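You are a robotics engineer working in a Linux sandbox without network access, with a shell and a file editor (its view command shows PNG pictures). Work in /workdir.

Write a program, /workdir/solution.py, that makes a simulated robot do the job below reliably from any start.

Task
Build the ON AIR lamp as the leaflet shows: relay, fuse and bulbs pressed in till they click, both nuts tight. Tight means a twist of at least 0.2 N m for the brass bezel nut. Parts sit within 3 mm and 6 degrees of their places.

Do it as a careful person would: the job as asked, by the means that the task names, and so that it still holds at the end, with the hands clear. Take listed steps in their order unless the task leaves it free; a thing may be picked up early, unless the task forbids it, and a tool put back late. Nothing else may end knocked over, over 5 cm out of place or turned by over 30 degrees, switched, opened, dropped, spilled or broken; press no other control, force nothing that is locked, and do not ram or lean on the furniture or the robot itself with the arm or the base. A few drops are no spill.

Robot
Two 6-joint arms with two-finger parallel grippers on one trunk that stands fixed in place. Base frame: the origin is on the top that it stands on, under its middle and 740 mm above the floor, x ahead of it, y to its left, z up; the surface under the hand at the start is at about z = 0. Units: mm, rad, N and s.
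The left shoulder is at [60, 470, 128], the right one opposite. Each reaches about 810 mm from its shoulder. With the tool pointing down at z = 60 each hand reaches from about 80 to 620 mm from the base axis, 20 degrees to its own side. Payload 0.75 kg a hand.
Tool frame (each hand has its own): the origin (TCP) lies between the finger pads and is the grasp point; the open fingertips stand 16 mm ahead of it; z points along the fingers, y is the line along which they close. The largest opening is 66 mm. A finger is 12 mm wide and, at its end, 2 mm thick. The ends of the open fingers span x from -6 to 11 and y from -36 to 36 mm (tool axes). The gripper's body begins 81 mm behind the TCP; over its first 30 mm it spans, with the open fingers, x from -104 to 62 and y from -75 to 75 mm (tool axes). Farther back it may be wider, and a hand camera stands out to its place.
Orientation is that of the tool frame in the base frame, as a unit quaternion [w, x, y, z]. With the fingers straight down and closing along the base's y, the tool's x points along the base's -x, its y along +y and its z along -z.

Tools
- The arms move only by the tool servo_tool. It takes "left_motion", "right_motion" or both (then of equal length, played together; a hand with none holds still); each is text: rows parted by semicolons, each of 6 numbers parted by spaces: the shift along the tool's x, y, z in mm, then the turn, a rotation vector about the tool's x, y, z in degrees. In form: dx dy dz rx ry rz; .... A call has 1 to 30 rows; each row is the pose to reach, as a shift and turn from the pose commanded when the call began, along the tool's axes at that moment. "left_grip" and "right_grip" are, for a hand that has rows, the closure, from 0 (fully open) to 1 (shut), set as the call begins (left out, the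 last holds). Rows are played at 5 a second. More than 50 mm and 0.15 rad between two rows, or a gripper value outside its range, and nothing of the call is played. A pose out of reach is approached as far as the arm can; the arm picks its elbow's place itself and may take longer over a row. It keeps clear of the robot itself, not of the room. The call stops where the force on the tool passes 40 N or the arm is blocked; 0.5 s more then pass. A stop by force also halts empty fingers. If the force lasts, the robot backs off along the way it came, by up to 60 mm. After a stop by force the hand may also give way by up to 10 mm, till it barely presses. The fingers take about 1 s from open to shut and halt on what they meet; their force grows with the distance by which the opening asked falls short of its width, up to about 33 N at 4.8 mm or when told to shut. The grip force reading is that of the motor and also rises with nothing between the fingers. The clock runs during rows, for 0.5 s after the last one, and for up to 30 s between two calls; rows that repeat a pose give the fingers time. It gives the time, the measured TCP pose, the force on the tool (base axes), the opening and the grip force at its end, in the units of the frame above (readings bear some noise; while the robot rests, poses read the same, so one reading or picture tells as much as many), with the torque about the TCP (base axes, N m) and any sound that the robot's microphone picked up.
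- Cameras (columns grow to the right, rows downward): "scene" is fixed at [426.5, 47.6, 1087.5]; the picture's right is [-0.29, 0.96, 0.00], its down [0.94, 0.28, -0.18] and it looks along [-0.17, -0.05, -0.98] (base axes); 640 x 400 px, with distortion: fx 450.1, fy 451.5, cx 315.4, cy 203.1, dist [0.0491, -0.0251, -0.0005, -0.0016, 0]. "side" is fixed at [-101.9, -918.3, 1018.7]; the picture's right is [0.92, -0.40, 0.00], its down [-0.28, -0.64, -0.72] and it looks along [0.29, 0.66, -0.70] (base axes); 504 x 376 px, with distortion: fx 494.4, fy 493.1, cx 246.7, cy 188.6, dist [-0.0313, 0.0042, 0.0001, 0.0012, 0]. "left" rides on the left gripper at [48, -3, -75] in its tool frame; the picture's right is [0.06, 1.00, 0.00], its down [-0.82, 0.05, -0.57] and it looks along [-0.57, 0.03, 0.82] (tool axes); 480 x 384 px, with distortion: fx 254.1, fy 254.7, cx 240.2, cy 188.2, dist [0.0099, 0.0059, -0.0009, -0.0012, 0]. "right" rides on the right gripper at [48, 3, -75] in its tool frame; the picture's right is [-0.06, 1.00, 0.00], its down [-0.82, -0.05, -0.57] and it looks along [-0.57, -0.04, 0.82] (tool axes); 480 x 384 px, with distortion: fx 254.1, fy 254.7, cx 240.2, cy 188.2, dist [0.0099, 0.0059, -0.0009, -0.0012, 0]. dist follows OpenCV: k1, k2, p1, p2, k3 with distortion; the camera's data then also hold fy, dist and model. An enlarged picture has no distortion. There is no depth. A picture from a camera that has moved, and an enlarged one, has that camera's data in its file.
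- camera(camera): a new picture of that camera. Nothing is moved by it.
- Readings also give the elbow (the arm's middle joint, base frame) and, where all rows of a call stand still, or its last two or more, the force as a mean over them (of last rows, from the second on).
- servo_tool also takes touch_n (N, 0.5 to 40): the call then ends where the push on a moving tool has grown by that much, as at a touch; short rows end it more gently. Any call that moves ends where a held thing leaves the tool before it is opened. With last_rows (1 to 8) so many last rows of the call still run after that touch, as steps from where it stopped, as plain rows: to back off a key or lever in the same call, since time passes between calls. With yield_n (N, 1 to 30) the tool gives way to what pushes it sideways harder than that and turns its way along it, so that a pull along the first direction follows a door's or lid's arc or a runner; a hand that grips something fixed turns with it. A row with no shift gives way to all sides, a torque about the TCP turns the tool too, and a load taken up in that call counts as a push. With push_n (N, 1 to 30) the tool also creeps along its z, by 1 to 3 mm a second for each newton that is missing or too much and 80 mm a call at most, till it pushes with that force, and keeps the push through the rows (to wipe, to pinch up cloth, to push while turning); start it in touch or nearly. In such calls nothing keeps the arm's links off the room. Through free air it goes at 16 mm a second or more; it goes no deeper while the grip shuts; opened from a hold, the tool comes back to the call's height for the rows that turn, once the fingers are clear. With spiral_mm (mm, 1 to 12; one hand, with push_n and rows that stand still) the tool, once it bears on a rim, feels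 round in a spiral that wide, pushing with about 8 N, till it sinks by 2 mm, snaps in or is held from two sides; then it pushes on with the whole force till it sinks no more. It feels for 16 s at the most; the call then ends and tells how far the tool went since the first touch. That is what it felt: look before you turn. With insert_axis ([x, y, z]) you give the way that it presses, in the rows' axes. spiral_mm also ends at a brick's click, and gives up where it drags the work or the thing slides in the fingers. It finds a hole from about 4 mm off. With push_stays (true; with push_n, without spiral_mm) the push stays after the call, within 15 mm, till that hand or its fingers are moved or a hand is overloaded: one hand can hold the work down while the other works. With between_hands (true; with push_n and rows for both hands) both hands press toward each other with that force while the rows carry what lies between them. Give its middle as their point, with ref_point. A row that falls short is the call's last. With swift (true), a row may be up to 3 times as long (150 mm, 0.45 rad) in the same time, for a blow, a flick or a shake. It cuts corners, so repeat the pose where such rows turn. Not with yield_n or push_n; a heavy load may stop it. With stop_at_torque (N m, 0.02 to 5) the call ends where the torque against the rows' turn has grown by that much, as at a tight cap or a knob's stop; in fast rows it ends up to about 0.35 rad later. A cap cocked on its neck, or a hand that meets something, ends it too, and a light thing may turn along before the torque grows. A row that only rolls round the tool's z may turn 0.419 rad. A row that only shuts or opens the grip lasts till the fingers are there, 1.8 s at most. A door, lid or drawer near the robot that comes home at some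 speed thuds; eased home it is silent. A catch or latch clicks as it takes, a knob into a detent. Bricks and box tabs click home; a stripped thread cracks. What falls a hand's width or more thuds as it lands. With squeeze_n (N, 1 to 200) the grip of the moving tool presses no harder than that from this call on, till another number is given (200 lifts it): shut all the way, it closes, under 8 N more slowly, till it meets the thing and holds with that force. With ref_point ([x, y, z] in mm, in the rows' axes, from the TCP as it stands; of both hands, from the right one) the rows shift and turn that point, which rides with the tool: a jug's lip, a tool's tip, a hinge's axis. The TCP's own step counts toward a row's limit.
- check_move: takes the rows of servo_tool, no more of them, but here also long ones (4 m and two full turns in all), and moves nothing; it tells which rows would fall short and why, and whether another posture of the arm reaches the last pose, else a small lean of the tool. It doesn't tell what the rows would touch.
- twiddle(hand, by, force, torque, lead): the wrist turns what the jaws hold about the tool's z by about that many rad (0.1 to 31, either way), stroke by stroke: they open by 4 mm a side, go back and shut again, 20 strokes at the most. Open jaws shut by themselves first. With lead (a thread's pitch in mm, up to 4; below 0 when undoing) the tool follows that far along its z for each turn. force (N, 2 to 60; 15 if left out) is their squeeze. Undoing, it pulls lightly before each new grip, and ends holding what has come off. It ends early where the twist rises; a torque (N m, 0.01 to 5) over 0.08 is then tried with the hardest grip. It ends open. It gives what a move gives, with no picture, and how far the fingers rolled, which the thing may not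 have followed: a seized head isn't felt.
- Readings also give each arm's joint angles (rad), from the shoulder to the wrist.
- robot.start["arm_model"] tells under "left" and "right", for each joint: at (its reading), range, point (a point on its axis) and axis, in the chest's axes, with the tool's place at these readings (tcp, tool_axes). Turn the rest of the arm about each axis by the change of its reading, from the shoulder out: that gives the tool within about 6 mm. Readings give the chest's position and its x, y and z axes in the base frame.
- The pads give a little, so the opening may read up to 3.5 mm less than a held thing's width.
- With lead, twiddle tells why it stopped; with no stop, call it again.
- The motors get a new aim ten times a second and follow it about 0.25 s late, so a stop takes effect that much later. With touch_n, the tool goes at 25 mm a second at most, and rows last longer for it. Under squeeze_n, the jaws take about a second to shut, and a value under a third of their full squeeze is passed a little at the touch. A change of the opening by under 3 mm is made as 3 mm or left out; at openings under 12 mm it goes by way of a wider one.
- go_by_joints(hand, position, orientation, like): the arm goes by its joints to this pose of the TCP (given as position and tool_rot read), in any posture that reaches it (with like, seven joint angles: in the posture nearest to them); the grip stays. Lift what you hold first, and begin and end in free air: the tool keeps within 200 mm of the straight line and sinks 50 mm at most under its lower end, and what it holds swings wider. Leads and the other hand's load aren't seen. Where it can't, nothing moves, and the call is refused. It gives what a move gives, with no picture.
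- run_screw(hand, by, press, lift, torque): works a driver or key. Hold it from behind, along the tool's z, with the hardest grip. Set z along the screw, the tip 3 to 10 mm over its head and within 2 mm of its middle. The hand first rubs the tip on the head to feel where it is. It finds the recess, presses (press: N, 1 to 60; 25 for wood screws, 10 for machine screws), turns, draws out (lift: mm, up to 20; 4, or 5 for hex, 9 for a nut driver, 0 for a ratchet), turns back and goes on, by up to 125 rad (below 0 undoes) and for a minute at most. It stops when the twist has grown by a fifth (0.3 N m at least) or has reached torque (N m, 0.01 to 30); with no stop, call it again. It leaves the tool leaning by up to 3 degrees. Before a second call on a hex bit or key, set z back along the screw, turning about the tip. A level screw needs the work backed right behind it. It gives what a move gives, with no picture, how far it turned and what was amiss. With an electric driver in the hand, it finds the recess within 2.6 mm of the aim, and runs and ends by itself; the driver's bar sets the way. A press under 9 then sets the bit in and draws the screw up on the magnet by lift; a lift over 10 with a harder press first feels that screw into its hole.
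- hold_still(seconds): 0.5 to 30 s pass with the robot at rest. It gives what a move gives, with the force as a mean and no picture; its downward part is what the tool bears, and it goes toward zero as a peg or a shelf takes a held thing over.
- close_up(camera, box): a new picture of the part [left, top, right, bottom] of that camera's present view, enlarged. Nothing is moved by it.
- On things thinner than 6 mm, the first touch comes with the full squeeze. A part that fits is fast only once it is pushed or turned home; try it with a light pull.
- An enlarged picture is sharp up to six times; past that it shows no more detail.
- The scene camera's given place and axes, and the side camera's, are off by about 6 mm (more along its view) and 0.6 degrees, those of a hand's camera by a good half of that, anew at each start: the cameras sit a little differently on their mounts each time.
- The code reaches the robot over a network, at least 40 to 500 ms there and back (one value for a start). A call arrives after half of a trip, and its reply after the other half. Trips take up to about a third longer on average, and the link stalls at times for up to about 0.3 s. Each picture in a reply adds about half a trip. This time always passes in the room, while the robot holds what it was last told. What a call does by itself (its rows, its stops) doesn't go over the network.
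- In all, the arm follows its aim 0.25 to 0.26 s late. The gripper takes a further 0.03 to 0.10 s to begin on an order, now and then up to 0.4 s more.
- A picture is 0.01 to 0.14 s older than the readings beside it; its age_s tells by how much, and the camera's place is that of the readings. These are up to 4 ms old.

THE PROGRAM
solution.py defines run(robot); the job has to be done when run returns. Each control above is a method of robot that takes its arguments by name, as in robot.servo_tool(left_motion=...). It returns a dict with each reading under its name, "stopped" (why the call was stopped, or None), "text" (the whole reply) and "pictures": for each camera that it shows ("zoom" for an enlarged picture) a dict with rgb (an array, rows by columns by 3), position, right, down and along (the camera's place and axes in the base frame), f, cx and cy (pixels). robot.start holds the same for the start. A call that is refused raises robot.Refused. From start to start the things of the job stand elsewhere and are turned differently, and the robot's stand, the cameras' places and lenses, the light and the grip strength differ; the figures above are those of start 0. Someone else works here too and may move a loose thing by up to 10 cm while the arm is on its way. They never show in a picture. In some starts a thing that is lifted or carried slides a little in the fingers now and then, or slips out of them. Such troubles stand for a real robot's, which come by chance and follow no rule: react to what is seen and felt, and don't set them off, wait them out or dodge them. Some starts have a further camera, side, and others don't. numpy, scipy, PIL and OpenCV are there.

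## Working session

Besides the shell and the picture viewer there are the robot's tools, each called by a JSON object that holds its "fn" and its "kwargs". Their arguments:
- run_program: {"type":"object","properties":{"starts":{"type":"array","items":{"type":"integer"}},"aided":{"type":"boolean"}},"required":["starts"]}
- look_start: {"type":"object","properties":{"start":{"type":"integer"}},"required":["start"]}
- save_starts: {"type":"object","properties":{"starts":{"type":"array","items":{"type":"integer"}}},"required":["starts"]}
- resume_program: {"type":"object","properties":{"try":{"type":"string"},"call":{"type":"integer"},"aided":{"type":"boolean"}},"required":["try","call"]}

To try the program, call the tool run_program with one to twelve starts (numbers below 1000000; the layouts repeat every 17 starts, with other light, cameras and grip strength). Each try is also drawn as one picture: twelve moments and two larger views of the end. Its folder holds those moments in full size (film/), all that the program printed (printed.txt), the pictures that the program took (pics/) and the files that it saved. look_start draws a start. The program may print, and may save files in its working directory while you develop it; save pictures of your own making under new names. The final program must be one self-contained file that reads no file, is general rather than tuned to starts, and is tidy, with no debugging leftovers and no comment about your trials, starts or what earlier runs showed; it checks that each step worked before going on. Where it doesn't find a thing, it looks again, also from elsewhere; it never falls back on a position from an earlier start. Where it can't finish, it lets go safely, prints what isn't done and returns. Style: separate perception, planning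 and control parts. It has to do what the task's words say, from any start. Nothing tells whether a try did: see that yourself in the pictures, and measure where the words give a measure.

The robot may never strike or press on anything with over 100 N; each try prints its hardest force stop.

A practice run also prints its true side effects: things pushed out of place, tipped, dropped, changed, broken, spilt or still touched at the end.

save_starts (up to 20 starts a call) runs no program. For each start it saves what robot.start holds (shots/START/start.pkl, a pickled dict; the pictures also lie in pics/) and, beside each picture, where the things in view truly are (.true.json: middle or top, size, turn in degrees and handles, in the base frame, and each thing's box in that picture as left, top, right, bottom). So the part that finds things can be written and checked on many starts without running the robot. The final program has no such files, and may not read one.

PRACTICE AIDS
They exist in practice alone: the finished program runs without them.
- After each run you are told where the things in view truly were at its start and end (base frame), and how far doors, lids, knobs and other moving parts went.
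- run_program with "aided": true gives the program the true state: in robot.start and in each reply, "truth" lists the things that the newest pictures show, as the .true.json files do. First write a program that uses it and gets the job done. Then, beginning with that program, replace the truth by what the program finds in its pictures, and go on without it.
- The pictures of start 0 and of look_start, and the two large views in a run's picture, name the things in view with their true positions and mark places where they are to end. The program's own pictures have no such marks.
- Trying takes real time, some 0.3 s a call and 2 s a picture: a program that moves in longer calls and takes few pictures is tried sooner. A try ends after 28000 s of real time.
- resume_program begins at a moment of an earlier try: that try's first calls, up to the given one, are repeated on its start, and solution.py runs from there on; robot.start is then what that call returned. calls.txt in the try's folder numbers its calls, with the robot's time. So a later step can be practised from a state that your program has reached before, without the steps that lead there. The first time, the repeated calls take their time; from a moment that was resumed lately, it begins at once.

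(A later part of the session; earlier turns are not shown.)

```bash
cd /workdir; cat src/g_plan.py
```

```text
# ======================================================================================
# Planning, part 1: the hand, the room around it, and ways through that room.
# ======================================================================================

WIDEST, FINGERTIP, PAD_MIDDLE = 66.0, 16.3, 2.0
DOWN = turn(y=180)
# Sections of a finger: z, from x to x, thickness.
FINGER = ((FINGERTIP, -3, 8, 2.8), (0, -6, 12.5, 8.7), (-16, -8, 18, 13.3), (-46, -12, 28, 22), (-82, -15, 28, 22))
PALM = (Shape().block((-18, 30), (-76, 76), (-108, -79)).block((25, 64), (-26, 26), (-112, -69))
        .block((-124, -30), (-26, 26), (-146, -96)).block((-38, 38), (-42, 42), (-235, -108)))


@functools.lru_cache(None)
def fingers(opening, grown=0.0):
    """Both fingers at an opening, as a kind of thing in the tool frame."""
    shape = Shape()
    for side in (1, -1):
        shape.solid([(x, side * (opening / 2 + y), z + grown) for z, x0, x1, thickness in FINGER
                     for x in (x0 - grown, x1 + grown) for y in (-grown, thickness + grown)])
    return Kind("fingers", shape, 1, 0.0)


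@functools.lru_cache(None)
def mitten(opening, end=FINGERTIP):
    """The fingers, as far as this z, together with the room between them."""
    corners = np.vstack(fingers(opening).shape.corners)
    return Shape().solid(corners[corners[:, 2] <= end])


class Room:
    """Obstacles, given as (shape, pose) pairs."""

    def __init__(self, placed):
        self.planes, bounds = [], []
        for shape, T in placed:
            for corners, planes in zip(shape.corners, shape.planes):
                normals = planes[:, :3] @ T[:3, :3].T
                self.planes.append((normals.T, planes[:, 3] - normals @ T[:3, 3]))
                bounds.append([apply(T, corners).min(0), apply(T, corners).max(0)])
        self.low, self.high = np.array(bounds).transpose(1, 0, 2)
        self.points = np.vstack([apply(T, shape.cloud) for shape, T in placed])

    def clearance(self, shape, T, enough=10.0):
        """The least distance between a shape at this pose and the obstacles, if it is under enough."""
        points, least = apply(T, shape.cloud), enough
        low, high = points.min(0) - enough, points.max(0) + enough
        close = np.flatnonzero(((self.low < high) & (self.high > low)).all(1))
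        for k in close:
            inside = points[((points > self.low[k] - enough) & (points < self.high[k] + enough)).all(1)]
            if len(inside):
                least = min(least, (inside @ self.planes[k][0] + self.planes[k][1]).max(1).min())
        if len(close) and least > 0:
            inside = self.points[((self.points > low) & (self.points < high)).all(1)]
            if len(inside):
                least = min(least, shape.clearance(apply(inverse(T), inside)).min())
        return least


GROUND = Room([(FLOOR, np.eye(4))])


def posture(arm, T):
    """The joint angles for a tool pose and a cost for how awkward they are; infinite if out of reach."""
    q = arm.calibration.joints(T)
    if q is None or (np.abs(q - arm.chain.limits.mean(1)) > np.diff(arm.chain.limits)[:, 0] / 2 - 0.07).any():
        return None, np.inf
    stretch = np.linalg.norm(T[:3, 3] - arm.chain.lengths[2] * T[:3, 2] - arm.shoulder)
    roll, bend, twist = np.degrees(np.abs(q[3:]))
    if stretch > 588 or bend < 14 or roll > 140:
        return None, np.inf
    return q, (max(stretch - 500, 0) / 90) ** 2 + (max(35 - bend, 0) / 25) ** 2 + 0.3 * (roll / 90) ** 2 \
        + 0.2 * (twist / 170) ** 4


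class Space:
    """Where the hands may go among these things and heaps of cloth."""

    def __init__(self, arms, things, heaps):
        self.arms, self.things, self.heaps = arms, things, heaps
        self.cloth = [Room([(heap, np.eye(4))]) for heap in heaps]
        robot = Shape().lathe([(60, 0), (60, 900)], arms[0].calibration.base[:2, 3], sides=12)
        for arm in arms:
            robot.lathe([(108, 0), (108, 210)], arm.shoulder[:2], sides=16)
        self.room = Room([(thing.shape, thing.T) for thing in things] + [(LEAFLET, np.eye(4)), (robot, np.eye(4))])

    def hand_cost(self, T, opening):
        """A cost for the nearness of the palm and the fingers' roots to things, and for brushing cloth."""
        roots = self.room.clearance(mitten(round(opening), -16), T, 7)
        palm = min(self.room.clearance(PALM, T, 16), GROUND.clearance(PALM, T, 16))
        brush = sum(12 - room.clearance(shape, T, 12) for room in self.cloth
                    for shape in (PALM, fingers(round(opening)).shape))
        return np.inf if palm < 5 or roots < 1.5 else (16 - palm) / 25 + (7 - roots) / 8 + brush / 14

    def clearance(self, T, jaws, enough, held=None):
        """How far the palm, these jaws and a part held in the tool frame keep off everything, if under enough."""
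        bodies = [(jaws, T), (PALM, T)] + ([(held.shape, T @ held.T)] if held else [])
        rooms = [GROUND, self.room] + self.cloth
        return min(room.clearance(shape, at, enough) for shape, at in bodies for room in rooms)

    def free(self, T, jaws, margin, held=None):
        return self.clearance(T, jaws, max(margin, 0.0), held) >= margin

    def raised(self, arm, T, height):
        """Joint angles with the tool that much higher, and drawn in or out as far as its reach needs."""
        inward = unit((arm.shoulder - T[:3, 3]) * (1, 1, 0))
        for pull in (0, 15, 30, -30, 60, -60, 100):
            q, _ = posture(arm, shift(*(height * UP + pull * inward)) @ T)
            if q is not None:
                return [q]
        return []

    def way(self, arm, q, held=None):
        """Joint angles through which the arm gets to q without touching anything, or None."""
        start, goal, jaws = arm.tool, arm.calibration.tool(q), mitten(round(arm.width))
        least = [self.clearance(T, jaws, 14, held) - 1.5 for T in (start, goal)]

        def clear(stops, wanted):
            def margin(T):
                return min(wanted, *(max(m, 0.25 * np.linalg.norm((T - end)[:3, 3]) + min(m, 0))
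                                     for m, end in zip(least, (start, goal))))
            return all(self.free(T, jaws, margin(T), held)
                       for a, b in zip(stops, stops[1:]) for T in poses_between(arm, a, b))
        lifts = [[self.raised(arm, T, max(z - T[2, 3], 0)) for T in (start, goal)] for z in (110, 150, 200, 260)]
        for wanted in (12.0, 6.0, 2.0) if least[1] > -2 else ():
            for way in [[]] + [up + down for up, down in lifts]:
                if clear([arm.q] + way + [q], wanted):
                    return way + [q]
            roots = [[[end]] + [[end] + lift[k] for lift in lifts[:2] if lift[k] and clear([end] + lift[k], wanted)]
                     for k, end in enumerate((arm.q, q))]
            way = detour(arm, roots, functools.partial(clear, wanted=wanted))
            if way:
                return way[1:]
        return None

    def way_to_view(self, arm, target, distance, cost_of_view):
        """The way to joint angles at which the hand's camera looks at a point, or None.

        cost_of_view takes the camera's pose and the joint angles.
        """
        seat, options = arm.calibration.seat(), []
        for yaw, lean, farther in itertools.product(range(0, 360, 20), (-35, -15, 0, 15), (0, 50)):
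            camera = turn(z=yaw) @ turn(y=180 + lean) @ pose(rotation=seat[:3, :3])
            camera[:3, 3] = target - (distance + farther) * camera[:3, 2]
            q, cost = posture(arm, camera @ inverse(seat))
            if q is not None:
                line = target - np.outer((20, 40, 60, 80), camera[:3, 2])
                veiled = sum(np.maximum(15 - heap.clearance(line), 0).sum() for heap in self.heaps)
                options.append((cost + cost_of_view(camera, q) + veiled / 12 + farther / 20, q, camera))
        rim = ring(8, 0, sides=4) + target
        screens = [(thing.shape, inverse(thing.T)) for thing in self.things if not near([thing], target, 1)]
        stops = (q for _, q, camera in sorted(options, key=lambda option: option[0])
                 if not any(shape.hides(apply(T, camera[:3, 3]), apply(T, rim)).sum() > 2 for shape, T in screens)
                 and self.free(camera @ inverse(seat), mitten(WIDEST), 12))
        return next(filter(None, (self.way(arm, q) for q in itertools.islice(stops, 5))), None)


def view_cost(arm, earlier, slant, leeway):
    """A cost for camera poses: near this slant, well apart from earlier views, and not far for the arm."""
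    def cost(camera, q):
        apart = min([angle_between(camera[:3, 2], view.T[:3, 2]) for view in earlier] + [50])
        return (50 - apart) / 10 + ((angle_between(camera[:3, 2], -UP) - slant) / leeway) ** 2 \
            + 0.15 * np.abs(q - arm.q).sum()
    return cost


def sweep(a, b):
    """About how far the hand sweeps as the joints turn from a to b."""
    return np.abs(b - a) @ (500, 500, 400, 200, 200, 120)


def poses_between(arm, a, b):
    """Tool poses, about a finger's width apart, as the joints turn evenly from a to b."""
    count = int(sweep(a, b) / 30) + 1
    return (arm.calibration.tool(a + (b - a) * k / count) for k in range(1, count + 1))


def detour(arm, trees, clear):
    """Grows two trees of clear paths toward postures drawn in the open until they meet; gives that path, or None."""
    random, (a, b) = np.random.default_rng(0), (tree[-1][-1] for tree in trees)
    for spread in np.linspace(0.4, 1.6, 150):
        T = arm.calibration.tool(a + random.random() * (b - a) + spread * random.normal(
            (0, -0.15, -0.1, 0, 0.15, 0), (0.3, 0.2, 0.25, 0.4, 0.3, 0.6)))
        q, cost = posture(arm, T)
        if cost < 1.5 and 110 < T[2, 3] < 330 and T[2, 2] < -0.35:
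            paths = [min(tree, key=lambda path: sweep(path[-1], q)) + [q] for tree in trees]
            grown = [clear(path[-2:]) for path in paths]
            if all(grown):
                return paths[0] + paths[1][-2::-1]
            for tree, path in itertools.compress(zip(trees, paths), grown):
                tree.append(path)
    return None


# ======================================================================================
# Planning, part 2: how to hold a part, and in which legs to bring it to its place.
# ======================================================================================

class Hold:
    """A way to hold a part: the tool's pose in the part's frame, and the width between the pads."""

    def __init__(self, G, width, lean, cost):
        self.G, self.width, self.lean, self.cost = G, width, lean, cost


def side_holds(width, spins, half, low, high, floor, heights, leans, centre=0.0):
    """Holds on two opposite faces, or lines, that span +- half across the part and low to high along it.

    The fingertips stay above floor. Each inner list is one hold at ever smaller depths in the fingers.
    """
    face = np.array(list(itertools.product(np.linspace(-1, 1, 13) * min(half, 12), [0], np.linspace(low, high, 21))))
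    tips = [(x, 0, FINGERTIP) for x in FINGER[0][1:3]]
    for spin, height, lean, flip in itertools.product(spins, heights, leans, (0, 180)):
        depths, middle = [], PAD_MIDDLE if lean or half else 0.0
        for depth in (0, 4, 7, 9, 10.5, 12, 13.5, 15):
            G = shift(z=height) @ turn(y=180 + lean) @ turn(z=flip) @ shift(-middle, 0, -depth)
            x, _, z = apply(inverse(G), face).T
            touch = np.c_[x, z][(z < FINGERTIP - 0.5) & (z > -8) & (np.abs(x - PAD_MIDDLE) < 5 + 0.2 * (FINGERTIP - z))]
            spread = np.sqrt(touch.var(0).sum()) if len(touch) > 3 else 0.0
            if apply(G, tips)[:, 2].min() >= floor and spread > 1.2:
                depths.append(Hold(shift(y=centre) @ turn(z=spin) @ G, width, lean, 2.5 / spread + 0.02 * depth))
        yield sorted(depths, key=lambda hold: hold.cost)


def rescue_holds(length, *plugs):
    """Holds on the two ends, or across the plug, of a part that lies too close to something for any other."""
    for spin, side in itertools.product((0, 90), (90, -90)):
        yield [Hold(shift(z=length / 2) @ turn(z=spin) @ turn(x=side) @ shift(-PAD_MIDDLE, 0, -depth), length, 180, 2.5)
               for depth in (9, 10.5, 12, 13.5)]
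    for (spin, width), flip in itertools.product(zip((90, 0), plugs), (0, 180)):
        G = shift(z=-0.5) @ turn(z=spin) @ turn(y=270) @ turn(z=flip)
        yield [Hold(G @ shift(-PAD_MIDDLE, 0, -depth), width, 180, 3.0) for depth in (10.5, 12, 13.5)]


PIN_LEANS = (0, 20, 35, 45, 55, 65, 90, 115, 140)
HOLDS = {BULB: [*side_holds(18.1, [0], 0, 21, 31, 10, (24, 26.5, 29), PIN_LEANS), *rescue_holds(38.7, 9.2)],
         FUSE: [*side_holds(14.1, [0], 0, 9.5, 27.5, 10.5, (17, 20, 23), PIN_LEANS), *rescue_holds(28.8, 8.5)],
         RELAY: [*side_holds(21.6, [0], 8, 9.5, 34.5, 11, (22, 26), PIN_LEANS),
                 *side_holds(16.6, [90], 10.5, 9.5, 34.5, 11, (22, 26), PIN_LEANS), *rescue_holds(34.8, 9.4, 13.8)],
         NUT: [*side_holds(25.2, [0], 0, 4.5, 12.5, 2.4, (8.5,), (0, 20, 35, 50)),
               *side_holds(25.2, [0], 0, 4.5, 12.5, -9, (8.5,), (70, 90, 130, 150))],
         LENS: [*side_holds(41.6, [90, 270], 18, 10, 20.5, 10.6, (16,), (0, 12, 25)),
                *side_holds(37.2, [0, 180], 20, 10, 20.5, 10.6, (16,), (0, 12, 25))],
         GRID: [*side_holds(58, [90, 270], 146, 0, 40, 12, (30,), (0, 12, 25))],
         BEZEL: [*side_holds(58, [90, 270], 172, 0, 8, 0.5, (4.5,), (0, 12, 25), centre=4.0),
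                 *side_holds(55.2, [0, 180], 20, 0, 8, 0.5, (4.5,), (0, 12, 25), centre=24.0)]}


def seen_end_on(kind, hold):
    """Whether the hand's camera looks so nearly along a held part that a swing in the fingers would hardly show."""
    return kind in PINS and angle_between(hold.G[2, :3], unit(np.array([46, 0, -83]))) < (12 if kind is BULB else 20)


def alike(part, T):
    """The poses in which a part looks just as it does at T."""
    if not part.kind.period:
        level = np.cross(UP, T[:3, 2])
        T = frame(T[:3, 3], T[:3, 2], level if np.linalg.norm(level) > 0.1 else (0, 1, 0))
    period = 360.0 if part.letter in ("A", "R") else part.kind.period or 15.0
    return [T @ SPINS[int(spin)] for spin in np.arange(0, 360, period)]


def nearest_alike(part, T, other):
    """Of the poses in which a part looks as it does at T, the one that is turned most like another pose."""
    return min(alike(part, T), key=lambda option: np.abs(option - other)[:3, :3].sum())


SPINS = {spin: turn(z=spin) for spin in range(0, 360, 15)}


class Stance:
    """An arm with a hold on a part that is at a pose."""

    def __init__(self, arm, hold, T, gap, cost):
        self.arm, self.hold, self.T, self.gap, self.cost = arm, hold, T, gap, cost

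    @property
    def tool(self):
        return self.T @ self.hold.G

    @property
    def manner(self):
        return self.arm.name, self.hold.width, round(self.hold.lean / 25)

    @property
    def opening(self):
        return min(self.hold.width + 2 * self.gap, WIDEST)


class Planner(Space):
    """Plans for one part among the other things."""

    def __init__(self, arms, things, heaps, part):
        super().__init__(arms, [thing for thing in things if thing is not part], heaps)
        self.part = part

    def stance(self, arm, hold, poses, gaps):
        """The best stance with this hold on the part at one of these poses, or None."""
        options, closed = [], fingers(round(hold.width)).shape
        for T in poses:
            tool = T @ hold.G
            tilt, slope = np.degrees([np.arccos(np.clip(-tool[2, 2], -1, 1)), np.arcsin(min(abs(tool[2, 1]), 1))])
            if tilt < 68 and slope < 33 and GROUND.clearance(closed, tool, 2) > 0.7:
                options.append((posture(arm, tool)[1] + 0.5 * (tilt / 62) ** 4 + (slope / 18) ** 2, T, tool))
        best, bound = None, np.inf
        for cost, T, tool in sorted(options, key=lambda option: option[0]):
            if not cost < bound or self.room.clearance(closed, tool, 1) < 0.3:
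                continue
            for gap, toll in [(gap, toll) for gap, toll in gaps if cost + toll < bound]:
                shape = fingers(round(min(hold.width + 2 * gap, WIDEST))).shape
                clearance = min(self.room.clearance(shape, shift(*lift * way_out(tool)) @ tool, 3) for lift in (0, 8))
                if clearance > min(0.3 * gap, 1.5) and GROUND.clearance(shape, tool, 2) > 0.5:
                    total = cost + toll + 0.1 * (3 - clearance) + self.hand_cost(tool, hold.width + 2 * gap)
                    if total < bound and posture(arm, shift(z=26) @ tool)[0] is not None:
                        best, bound = Stance(arm, hold, T, gap, total), total
                    if total < np.inf:
                        break
        return best

    def take(self, arm, hold, T):
        return self.stance(arm, hold, alike(self.part, T), ((7, 0.0), (4, 0.15), (2.5, 0.7), (1.5, 2.0)))

    def put(self, arm, hold, T):
        return self.stance(arm, hold, alike(self.part, T), ((7, 0.0), (4, 0.1), (2.5, 0.3)))

    def upright(self, point, tip, opening, at_work):
        """An arm, the one at work if that will do, and its pose straight down with a tip of the tool at a point."""
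        options = []
        for arm, yaw in itertools.product(self.arms, range(0, 360, 15)):
            tool = shift(*point) @ turn(z=yaw) @ DOWN @ shift(*-np.asarray(tip))
            q, cost = posture(arm, tool)
            if q is not None and self.free(tool, fingers(opening).shape, 1.0):
                options.append((cost + 0.7 * (arm is not at_work) + 0.1 * abs(q[5] - arm.q[5]), arm, tool))
        return min(options, key=lambda option: option[0])[1:] if options else None

    def takes(self, T):
        """For each kind of hold, the best stance in which the part can be taken at T; the best first."""
        found, arms = [], [arm for arm in self.arms if np.linalg.norm(T[:3, 3] - arm.shoulder) < 760]
        for arm, depths in itertools.product(arms, HOLDS[self.part.kind]):
            stances = filter(None, (self.take(arm, hold, T) for hold in depths))
            best = next(stances, None)
            if best:
                others = itertools.islice(stances, 2 if best.gap < 7 else 0)
                found.append(min([best, *others], key=lambda take: take.cost + take.hold.cost))
                found[-1].cost += 0.7 * self.part.tried.count(found[-1].manner)
        return sorted(found, key=lambda take: take.cost + take.hold.cost)

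    def leg(self, takes, put, bound=np.inf):
        """The best (cost, take, put) under a bound; put(take) gives the stance at the goal."""
        best = (bound, None, None)
        for take in takes:
            if take.cost + take.hold.cost >= best[0]:
                break
            end = put(take)
            if end and take.cost + take.hold.cost + end.cost < best[0]:
                best = (take.cost + take.hold.cost + end.cost, take, end)
        return best

    def stopovers(self, first, goal, shunned=()):
        """For the handiest free spots well off the shunned points, the poses in which an arm may lay the part down."""
        part, spots, plot, yaws = self.part, [], self.part.shape, [0]
        if part.kind in PARTS:
            radius = np.linalg.norm(part.shape.cloud - (0, 0, part.kind.middle), axis=1).max()
            plot, yaws = Shape().lathe([(radius, 1), (radius, 20)], sides=8), range(0, 360, 30)

        def strain(arm, point, easy=430):
            return (max(np.linalg.norm((point - arm.shoulder)[:2]) - easy, 0) / 100) ** 2
        for x, y in itertools.product((-125, -30, 20, 75, 110, 145), range(-360, 361, 30)):
            spot = np.array([x, y, ground((x, y))])
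            if all(room.clearance(plot, shift(*spot) @ shift(z=0.5), 14) >= 14 for room in [self.room] + self.cloth) \
                    and all(plot.clearance(np.array([point - spot]))[0] > 60 for point in shunned):
                onward = min(strain(arm, spot) + strain(arm, goal[:3, 3], 520) for arm in self.arms)
                spots.append((strain(first, spot) + onward + np.linalg.norm(spot - part.middle) / 1000
                              + 0.5 * (spot[2] == 0), tuple(spot)))
        tilt = angle_between(part.T[:3, 2], UP)
        rests = [rest for rest in part.kind.rests if tilt - 105 < angle_between(rest[0][:3, 2], UP) < 100]
        drop = 4.0 if tilt > 135 else 0.0  # The fingers reach past a part that was taken on its head.
        for _, spot in sorted(spots)[:6]:
            yield [shift(*spot) @ shift(z=height + drop) @ turn(z=yaw) @ rest @ shift(z=-part.kind.middle)
                   for rest, height, odds in rests if odds == rests[0][2]
                   for yaw in yaws if part.kind.period or not yaw or abs(rest[2, 2]) < 0.5]

    def aside(self, shunned):
        """A leg, as (take, put), that lays the part down well off these points; or None."""
        takes = self.takes(self.part.T)[:12]
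        for poses in self.stopovers(takes[0].arm, self.part.T, shunned) if takes else ():
            legs = [self.leg(takes, lambda take: self.put(take.arm, take.hold, T)) for T in poses]
            _, take, put = min(legs, key=lambda leg: leg[0])
            if take:
                return take, put
        return None

    def plan(self, goal):
        """The next leg toward the goal as (take, put, whether that is the goal), or None."""
        ends = {}

        def put(take):
            key = (take.arm, take.hold)
            if key not in ends:
                fits = take.hold.lean <= (50 if self.part.kind is NUT else 70)
                ends[key] = self.put(take.arm, take.hold, goal) if fits else None
                if ends[key] and seen_end_on(self.part.kind, take.hold):
                    ends[key].cost += 1.0
            return ends[key]
        takes = self.takes(self.part.T)
        cost, take, end = self.leg(takes, put)
        best, fallback = (cost, take, end, True), None
        for poses in self.stopovers(takes[0].arm, goal) if takes and cost > 5 else ():
            for T in poses:
                first = self.leg(takes[:12], lambda take: self.put(take.arm, take.hold, T), best[0] - 2)
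                if first[1]:
                    fallback = fallback or first
                    second = self.leg(self.takes(T), put, best[0] - first[0] - 1)
                    if second[1]:
                        best = (first[0] + second[0] + 1, first[1], first[2], False)
                    if best[0] < 6:
                        break
            if not best[3]:
                break
        if not best[1] and fallback:
            best = fallback + (False,)
        self.cost = best[0]  # DEV
        return best[1:] if best[1] else None


def way_out(tool):
    """The direction nearest to straight up in which the open fingers slide off a part."""
    return unit(UP - tool[2, 1] * tool[:3, 1])
```

```bash
cd /workdir; cat src/i_skills.py
```

```text
# ======================================================================================
# Control, part 3: taking, laying down, inserting, pressing and screwing on.
# ======================================================================================

HOME = 1.3  # A part that is seen less than this over its seat is down on it.
TOO_DEEP = 3.0  # A held part that seems this far under its seat has moved in the fingers.
CLICK_FORCES = (12, 18, 24, 30)
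NUT_OPENING, NUT_TIPS = 35.0, 5.5  # The fingertips stay this high over the nut's seat, to clear the lenses.
ROLL_RANGE, PITCH = 165.0, 1.0
SNUG, TIGHT = 0.12, 0.32  # N m


def along(direction, distance, T):
    return shift(*distance * direction) @ T


class Grasp:
    """A part in a hand; held is that part in the tool frame, origin the tool's pose where it was taken."""

    def __init__(self, take, put, part, held):
        self.arm, self.hold, self.opening, self.put = take.arm, take.hold, take.opening, put
        self.part, self.held, self.origin, self.touched = part, held, take.arm.tool, False

    @property
    def placed(self):
        return self.held.at(self.arm.tool @ self.held.T)


class Worker:
    """Carries out the legs that the planner gives, with one arm at a time."""

    def __init__(self, bench):
        self.bench, self.rig = bench, bench.rig
        self.grasp, self.arm = None, None

    def planner(self, part, without=None):
        return Planner(self.rig.arms, self.bench.others(without), self.bench.heaps, part)

    def plan(self, part, seat):
        """The next leg that takes a part toward its seat; a loose thing in the way is laid aside first."""
        goal = self.bench.place_of(seat)
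        leg = self.planner(part).plan(goal)
        if leg is None:
            self.make_room(part, goal)
            leg = self.planner(part).plan(goal)
        if leg is None:
            raise Setback(f"the {part} cannot be taken where it lies")
        dev_plan(part, leg)  # DEV
        return leg

    def make_room(self, part, goal):
        """Lays aside the one loose thing, if there is one, without which a part could be brought to its goal."""
        points = (part.middle, goal[:3, 3])
        loose = [thing for thing in self.bench.others(part)[1:] if not (thing.fitted or thing.seat)]
        nearest = [thing for reach in (25, 50, 100) for point in points for thing in near(loose, point, reach)]
        for thing in dict.fromkeys(nearest):
            leg = self.planner(part, thing).plan(goal) and self.planner(thing).aside(points)
            if leg:
                views = self.examine(thing, leg)
                take, put = self.planner(thing).aside(points) or leg
                dev_plan(thing, (take, put, False))  # DEV
                self.take(thing, take, put, views)
                return self.lay_down(put)

    def nearest_arm(self, part):
        return min(self.rig.arms, key=lambda arm: np.linalg.norm(arm.shoulder - part.middle))

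    def employ(self, arm):
        self.bench.employ(arm)
        self.arm = arm
        return arm

    def examine(self, part, leg):
        """Measures a loose part with the arm that is likely to take it or, if that one has no view, with the other."""
        arm = leg[0].arm if leg else self.nearest_arm(part)
        with contextlib.suppress(OutOfView):
            return self.bench.examine(self.employ(arm), part)
        return self.bench.examine(self.employ(next(other for other in self.rig.arms if other is not arm)), part)

    def hover(self, tool, height, opening=None):
        """Brings the tool to about this height over a pose; the fingers first close to an opening if it is tight."""
        arm, space = self.arm, self.bench.space()
        stops = space.raised(arm, tool, height) or space.raised(arm, tool, max(height - 20, 26))
        if not stops:
            raise Setback("a pose is out of reach")
        if opening is not None and not space.free(arm.calibration.tool(stops[0]), mitten(round(arm.width)), 6):
            self.rig.grip(arm, opening)
        self.bench.travel(arm, stops[0], self.grasp)

    def rise(self, direction=UP):
        """Draws the tool straight away, and a held frame clear off the studs; then on as far as the arm reaches."""
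        arm, start, straight = self.arm, self.arm.tool, 18.0
        if self.grasp and self.grasp.part.kind in FRAMES:
            bottom = self.grasp.placed.T[:3, 3]
            if ground(bottom, self.bench.things[1:2]) > MAT_TOP:
                straight = max(straight, STUD_TOP + 8 - bottom[2])
        path = [arm.calibration.joints(along(direction, step, start))
                for step in [1.5, 4, *np.linspace(10, straight, int(straight / 9))]]
        path = [q for q in path if q is not None]
        path += self.bench.space().raised(arm, along(direction, straight, start), 27)
        self.rig.follow(arm, path or [arm.q], free=False)
        self.rig.resume(arm)

    def take(self, part, take, put, views):
        """Closes the fingers on a part and lifts it."""
        arm, bench, rig = self.employ(take.arm), self.bench, self.rig
        part.tried.append(take.manner)
        self.hover(take.tool, 45, take.opening)
        bench.open_hand(arm)
        view, screens = bench.look(arm), near(bench.others(part), part.middle, 250)
        seen, _ = fit_thing(part.at(take.T), [view] + views, screens, (1.0, 1.0, 2.0))
        _, last = fit_thing(seen, [view], screens, (0.3, 0.3, 0.5))
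        dev_fit("hover", part.at(take.T), seen, judge(seen, last, view, screens), [view], screens)  # DEV
        if last.count > 30 and judge(seen, last, view, screens) < 0.4:
            raise Setback(f"the {part} has moved")
        bench.watch_things(view, part, [seen])
        tool = seen.T @ take.hold.G
        rig.glide(arm, along(way_out(tool), 20, tool), grip=take.opening)
        rig.settle(arm, along(way_out(tool), 20, tool), 1.2 if take.gap > 3 else 0.6, (0, 0, 12))
        rig.glide(arm, tool, stride=6, free=False)
        rig.settle(arm, tool, 0.7, (0, 0, 12), (1, 1, 1, 0.3, 0.3, 0.3), tries=4)
        held = part.at(inverse(arm.tool) @ seen.T)
        held.T[1, 3] += (inverse(take.hold.G) - held.T)[1] @ (0, 0, part.kind.middle, 1)
        off = to_vector(inverse(tool) @ arm.tool)[:3]  # DEV
        rig.grip(arm, 0)
        dev_note("grasp off", off, "closed", arm.width, take.hold.width)  # DEV
        if not -4 < arm.width - take.hold.width < 2.5:
            rig.grip(arm, take.opening)
            raise Setback(f"the fingers missed the {part}")
        self.grasp = Grasp(take, put, part, held)
        self.rise(way_out(tool))
        bench.in_hand(self.grasp)

    def present(self, goal, height):
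        """Carries the held part to this height over a pose; gives the pose that it will have there, and a view."""
        grasp = self.grasp
        hold = Hold(inverse(grasp.held.T), grasp.hold.width, grasp.hold.lean, 0.0)
        put = self.planner(grasp.part).put(self.arm, hold, goal)
        if put is None:
            slip = np.abs(to_vector(grasp.held.T @ grasp.hold.G))
            if slip[:3].max() > 3 or slip[3:].max() > 7:
                raise Setback(f"the {grasp.part} cannot be put down as it is held")
            put = Stance(self.arm, hold, nearest_alike(grasp.part, goal, grasp.put.T), grasp.put.gap, 0.0)
        self.hover(put.tool, height)
        grasp.opening = min(grasp.opening, put.opening)
        view = self.bench.in_hand(grasp)
        self.bench.watch_things(view, grasp.part, [grasp.placed])
        return put.T, view

    def release(self):
        """Takes the push off, opens the fingers and draws them away."""
        arm, grasp = self.arm, self.grasp
        grasp.part.T = grasp.placed.T
        self.rig.relax(arm)
        self.rig.grip(arm, max(grasp.opening, min(grasp.hold.width + 5, WIDEST)))
        self.grasp = None
        self.rise(way_out(arm.tool))

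    def set_down(self, tool):
        self.rig.glide(self.arm, along(UP, 3, tool), stride=10)
        self.rig.glide(self.arm, along(UP, -0.5, tool), free=False)
        self.release()

    def lay_down(self, put):
        T, _ = self.present(put.T, 35)
        self.set_down(T @ inverse(self.grasp.held.T))

    def put_back(self):
        """Lays the held part down where it was taken, however it sits in the fingers now."""
        grasp = self.grasp
        lowest = [apply(T, grasp.part.shape.cloud)[:, 2].min() for T in (grasp.part.T, grasp.origin @ grasp.held.T)]
        tool = along(UP, max(lowest[0] - lowest[1], 0), grasp.origin)
        self.hover(tool, 35)
        self.set_down(tool)

    def bring(self, part, seat):
        """Takes a part so that it can go into its seat, by way of a free spot where one hold cannot do it.

        One that stands in its socket already is left there, since a pull on it would lift the lamp.
        """
        for _ in range(4):
            views = self.examine(part, self.planner(part).plan(self.bench.place_of(seat)))
            if self.bench.stands_in(part, seat):
                part.seat = seat
                return
            take, put, last = self.plan(part, seat)
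            self.take(part, take, put, views)
            if last:
                return
            self.lay_down(put)
        raise Setback(f"the {part} could not be laid out for its last leg")

    def height_over(self, tool):
        """How high the held part is over where it would be with the tool at this pose."""
        return (self.grasp.placed.T - tool @ self.grasp.held.T)[2, 3]

    def beside(self, tool):
        """How far the held part is to the side of where it would be with the tool at this pose."""
        return (self.grasp.placed.T - tool @ self.grasp.held.T)[:2, 3]

    def dip(self, tool, entry, depth):
        """Lines the held part up just over its entry height, then lowers it by the shoulder joint alone,
        since every joint that turns adds its scatter."""
        arm, held = self.arm, self.grasp.held
        q = arm.joints(along(UP, entry, tool))
        tip, step = held.T[:3, 3], np.eye(6)[1] * 1e-3
        step = step / (apply(arm.calibration.tool(q), tip) - apply(arm.calibration.tool(q + step), tip))[2]
        start = arm.calibration.tool(q - 2.8 * step)
        turns = (0.3, 0.3, 0.2) if held.kind in PARTS else (1.2, 0.5, 2.8)
        self.rig.glide(arm, along(UP, 1.5, start), stride=6)
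        error = self.rig.settle(arm, start, 0.35 if held.kind in PINS else 0.45, tip, (1, 1, 0.4) + turns)
        if error > 4:
            raise Setback(f"something is in the way of the {held}")
        way = self.height_over(tool) - entry + depth
        self.rig.follow(arm, [arm.q + share * way * step for share in (0.25, 0.5, 0.75, 1)], free=False)
        dev_note("lined up", error, SETTLES[-1][0], "sunk", entry - self.height_over(tool), (self.grasp.placed.T - tool @ held.T)[:2, 3], arm.force)  # DEV

    def enter(self, tool, seat, depth):
        """Dips the held part into its seat; where it comes down beside its line and bears there, it is aimed anew."""
        aim = tool
        for _ in range(4):
            self.dip(aim, seat.entry, depth)
            miss = self.beside(tool)
            if np.linalg.norm(miss) < 1.0 or self.height_over(tool) < seat.entry - 2:
                return
            dev_note("aimed anew", miss)  # DEV
            aim = shift(*-0.6 * miss) @ aim

    def push(self, tool, force):
        """Pushes the held part straight down, on the line to where it would be with the tool at this pose."""
        self.rig.push(self.arm, along(UP, self.height_over(tool), tool), self.grasp.held.T[:3, 3], force)
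        dev_note("push", force, (self.grasp.placed.T - tool @ self.grasp.held.T)[:3, 3], self.arm.force)  # DEV

    def feel(self):
        """Feels round with the held part until it sinks."""
        self.rig.play(self.arm, [self.arm.aim] * 3, spiral_mm=3, push_n=8,
                      insert_axis=[float(v) for v in -self.arm.tool[2, :3]])

    def slip(self):
        """How far the held part has slid in the fingers since it was last measured; infinite if it is not seen."""
        before = self.grasp.held.T[:3, 3]
        try:
            self.bench.in_hand(self.grasp, learn=False)
        except Setback:
            return np.inf
        return np.linalg.norm(self.grasp.held.T[:3, 3] - before)

    def drive(self, tool, seat):
        """Gets a bulb, the fuse or the relay into its socket and pushes until it clicks.

        Tells whether the socket was felt to catch it.
        """
        self.enter(tool, seat, 3.5)
        for force in (7, 12):
            if self.height_over(tool) > seat.entry - 2:
                self.push(tool, force)
        if self.height_over(tool) > seat.entry - 2:
            self.feel()
            if not self.clicked(seat) and self.slip() > 1.5:
                return False
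        caught = False
        for force in CLICK_FORCES:
            if -1.0 < self.height_over(tool) < seat.entry - 2 and not self.clicked(seat):
                self.push(tool, force)
                caught |= 0 < self.height_over(tool) < seat.entry - 2 and np.linalg.norm(self.beside(tool)) < 1.5
        return caught

    def lower(self, tool, seat):
        """Lowers a frame, a lens or a nut in short stages; where it bears on a rim, it feels for the way in."""
        end, felt = THREAD if seat.kind is NUT else 0.0, False
        self.enter(tool, seat, 5.5)
        while (height := self.height_over(tool)) > end + 1.0:
            if height < seat.entry - 1.0:
                self.rig.glide(self.arm, along(UP, max(height - 7, end - 1.5), tool), stride=3.5, free=False)
            if height - self.height_over(tool) < 2.0:
                if felt or self.height_over(tool) < seat.safe:
                    break
                self.feel()
                felt = True

    def clicked(self, seat):
        return seat.kind in PINS and seat in self.rig.clicked

    def stays(self, seat, goal, caught):
        """Whether the held part is so far in its seat, which is at this pose, that it may be let go."""
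        if self.clicked(seat):
            return True
        unseen = self.slip() == np.inf
        off = (self.grasp.placed.T - goal)[:3, 3]
        if off[2] < -TOO_DEEP or unseen and seat.kind in PINS:
            if not caught:
                raise Setback(f"the {self.grasp.part} has moved in the fingers")
            return True
        return off[2] < (seat.entry - 1.5 if caught else seat.safe) and np.linalg.norm(off[:2]) < 6

    def insert(self, seat):
        """Puts the held part into its seat and lets go of it."""
        grasp, bench = self.grasp, self.bench
        self.rig.clicked.discard(seat)
        for _ in range(3):
            planned = bench.place_of(seat)
            T, view = self.present(planned, seat.entry + 17)
            goal = bench.sight_seat(seat, view, grasp.placed) @ inverse(planned) @ T
            tool, caught, grasp.touched = goal @ inverse(grasp.held.T), False, True
            if seat.kind in PINS:
                caught = self.drive(tool, seat)
            else:
                self.lower(tool, seat)
            dev_note("inserted", (grasp.placed.T - goal)[:3, 3], angle_between(grasp.placed.T[:3, 2], UP), self.arm.force, caught)  # DEV
            if self.stays(seat, goal, caught):
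                grasp.part.seat = seat
                return self.release()
            self.rise()
        raise Setback(f"the {grasp.part} does not go into its seat")

    def stand_over(self, part, point, tip, opening):
        """Brings an arm straight down over a point; gives the tool's pose at that point."""
        found = self.planner(part).upright(point, tip, opening, self.arm)
        if found is None:
            raise Setback(f"the {part} cannot be reached from above")
        self.employ(found[0])
        self.hover(found[1], 30, opening)
        self.rig.grip(self.arm, opening)
        return found[1]

    def press(self, part, seat, forces):
        """Presses on a part's top with shut fingers, harder and harder until it clicks."""
        rig, tip = self.rig, (2.5, 0, FINGERTIP)
        tool = self.stand_over(part, apply(part.T, (0, 0, part.kind.height)), tip, 0)
        arm = self.arm
        rig.glide(arm, along(UP, 4, tool), stride=8)
        rig.settle(arm, along(UP, 2.5, tool), 0.6, tip)
        rig.glide(arm, along(UP, -1.5, tool), stride=1.5, free=False)
        for force in forces:
            rig.push(arm, along(UP, apply(arm.tool - tool, tip)[2], tool), tip, force)
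            drift = apply(arm.tool - tool, tip)
            dev_note("pressed", force, drift, arm.force)  # DEV
            if self.clicked(seat) or np.linalg.norm(drift[:2]) > 3.5:
                break
        rig.relax(arm)
        self.rise()

    def screw(self, nut, seat):
        """Runs a nut down its stud stroke by stroke, centring on it anew each time, and tightens it."""
        rig, level = self.rig, self.bench.place_of(seat)[2, 3]
        self.stand_over(nut, np.r_[nut.T[:2, 3], level + NUT_TIPS], (0, 0, FINGERTIP), NUT_OPENING)
        arm = self.arm
        for _ in range(16):
            rig.roll(arm, -ROLL_RANGE - arm.roll, 23)
            self.centre_on(nut, seat, level + NUT_TIPS + FINGERTIP)
            rig.grip(arm, 0)
            if not self.holds_nut():
                raise Setback("the fingers missed the nut")
            t0 = arm.tool  # DEV
            stopped = rig.roll(arm, ROLL_RANGE - arm.roll, 14, stop_at_torque=SNUG)
            dev_note("stroke", arm.roll, arm.torque[2], arm.twist, arm.width, (arm.tool - t0)[:3, 3])  # DEV
            nut.T[2, 3] = max(nut.T[2, 3] - PITCH * (arm.roll + ROLL_RANGE) / 360, level)
            tight = (stopped or arm.twist > SNUG) and self.tighten()
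            rig.relax(arm)
            rig.grip(arm, NUT_OPENING)
            if tight:
                return self.rise()
        raise Setback("the nut does not get tight")

    def holds_nut(self):
        return 21 < self.arm.width < 27

    def centre_on(self, nut, seat, height):
        """Sets the open hand, at whatever roll it has, on a nut's axis with the tool at this height."""
        arm, point = self.arm, (0, 0, 12)

        def goal():
            return frame(np.r_[nut.T[:2, 3], height], -UP, arm.tool[:3, 1])
        if arm.tool[2, 3] > height + 10:
            self.bench.on_stud(arm, nut, seat)
            self.rig.glide(arm, along(UP, 16, goal()), stride=8)
            self.rig.settle(arm, along(UP, 16, goal()), 1.0, point)
            self.rig.glide(arm, goal(), stride=5, free=False)
        self.bench.on_stud(arm, nut, seat)
        self.rig.settle(arm, goal(), 0.6, point, (1, 1, 0.7, 0.4, 0.4, 0.01), tries=6)
        self.rig.relax(arm)
        dev_note("centred", SETTLES[-1][1], SETTLES[-1][0], (arm.tool - goal())[:3, 3])  # DEV

    def tighten(self):
        """Turns on in small steps until the twist of a tight nut is reached; tells whether it was."""
        arm, twists = self.arm, [0.0]
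        readings = []  # DEV
        while self.holds_nut() and arm.roll < ROLL_RANGE + 3 and len(twists) < 14 \
                and twists[-1] > 0.6 * max(twists) - 0.03:
            if self.rig.roll(arm, 2.0 if twists[-1] > 0.7 * TIGHT else 4.0, 2):
                break
            twists.append(arm.twist)
            readings.append(arm.torque[2])  # DEV
            if twists[-1] > TIGHT and arm.torque[2] > 0.87 * TIGHT:
                dev_note("tight", np.array(twists), np.array(readings))  # DEV
                return True
        dev_note("not tight", np.array(twists), np.array(readings))  # DEV
        return False

    def secure(self, part, seat):
        """Makes a part that stands in its seat fast there, and checks that it is."""
        arm = self.arm if self.arm.tool[2, 3] < 200 else self.nearest_arm(part)
        height = self.bench.inspect(self.employ(arm), part, seat)
        for attempt in range(3):
            silent = seat.kind in PINS and not self.clicked(seat)
            dev_note("height", height, "silent" if silent else "")  # DEV
            if seat.kind is NUT and (attempt == 0 or height > HOME):
                self.screw(part, seat)
            elif seat.kind in PINS and (silent or height > 2 * HOME):
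                self.press(part, seat, CLICK_FORCES + (35,) * attempt)
            elif seat.kind is LENS and height > HOME:
                self.press(part, seat, (4, 6 + 3 * attempt))
            else:
                break
            height = self.bench.inspect(self.arm, part, seat)
        if height > (HOME if seat.kind in PINS and not self.clicked(seat) else 2 * HOME):
            if seat.kind not in PINS + (NUT,):
                part.seat = None
            raise Setback(f"the {part} stands {height:.0f} mm too high")
        if seat.kind in PINS and not self.clicked(seat):
            print(f"The {part} is down in its socket and was pressed hard, but no click was heard.")
        place = self.bench.place_of(seat)
        part.T = frame(np.r_[part.T[:2, 3], place[2, 3]], UP, nearest_alike(part, part.T, place)[:3, 1])
        part.fitted = True

    def recover(self):
        """After a setback: lays down what is still held, and takes the hand up into free air."""
        arm = self.arm
        if arm is None:
            return
        self.rig.call("hold_still", seconds=0.5)
        if self.grasp and not self.grasp.part.seat and arm.width > 0.5 * self.grasp.hold.width:
            try:
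                self.rise()
                return self.put_back()
            except Setback as trouble:
                print(f"While putting a part back: {trouble}.")
        self.grasp = None
        self.rig.grip(arm, min(arm.width + 9, WIDEST))
        if arm.tool[2, 3] < 130:
            self.rise(way_out(arm.tool))
        self.rig.resume(arm)
```

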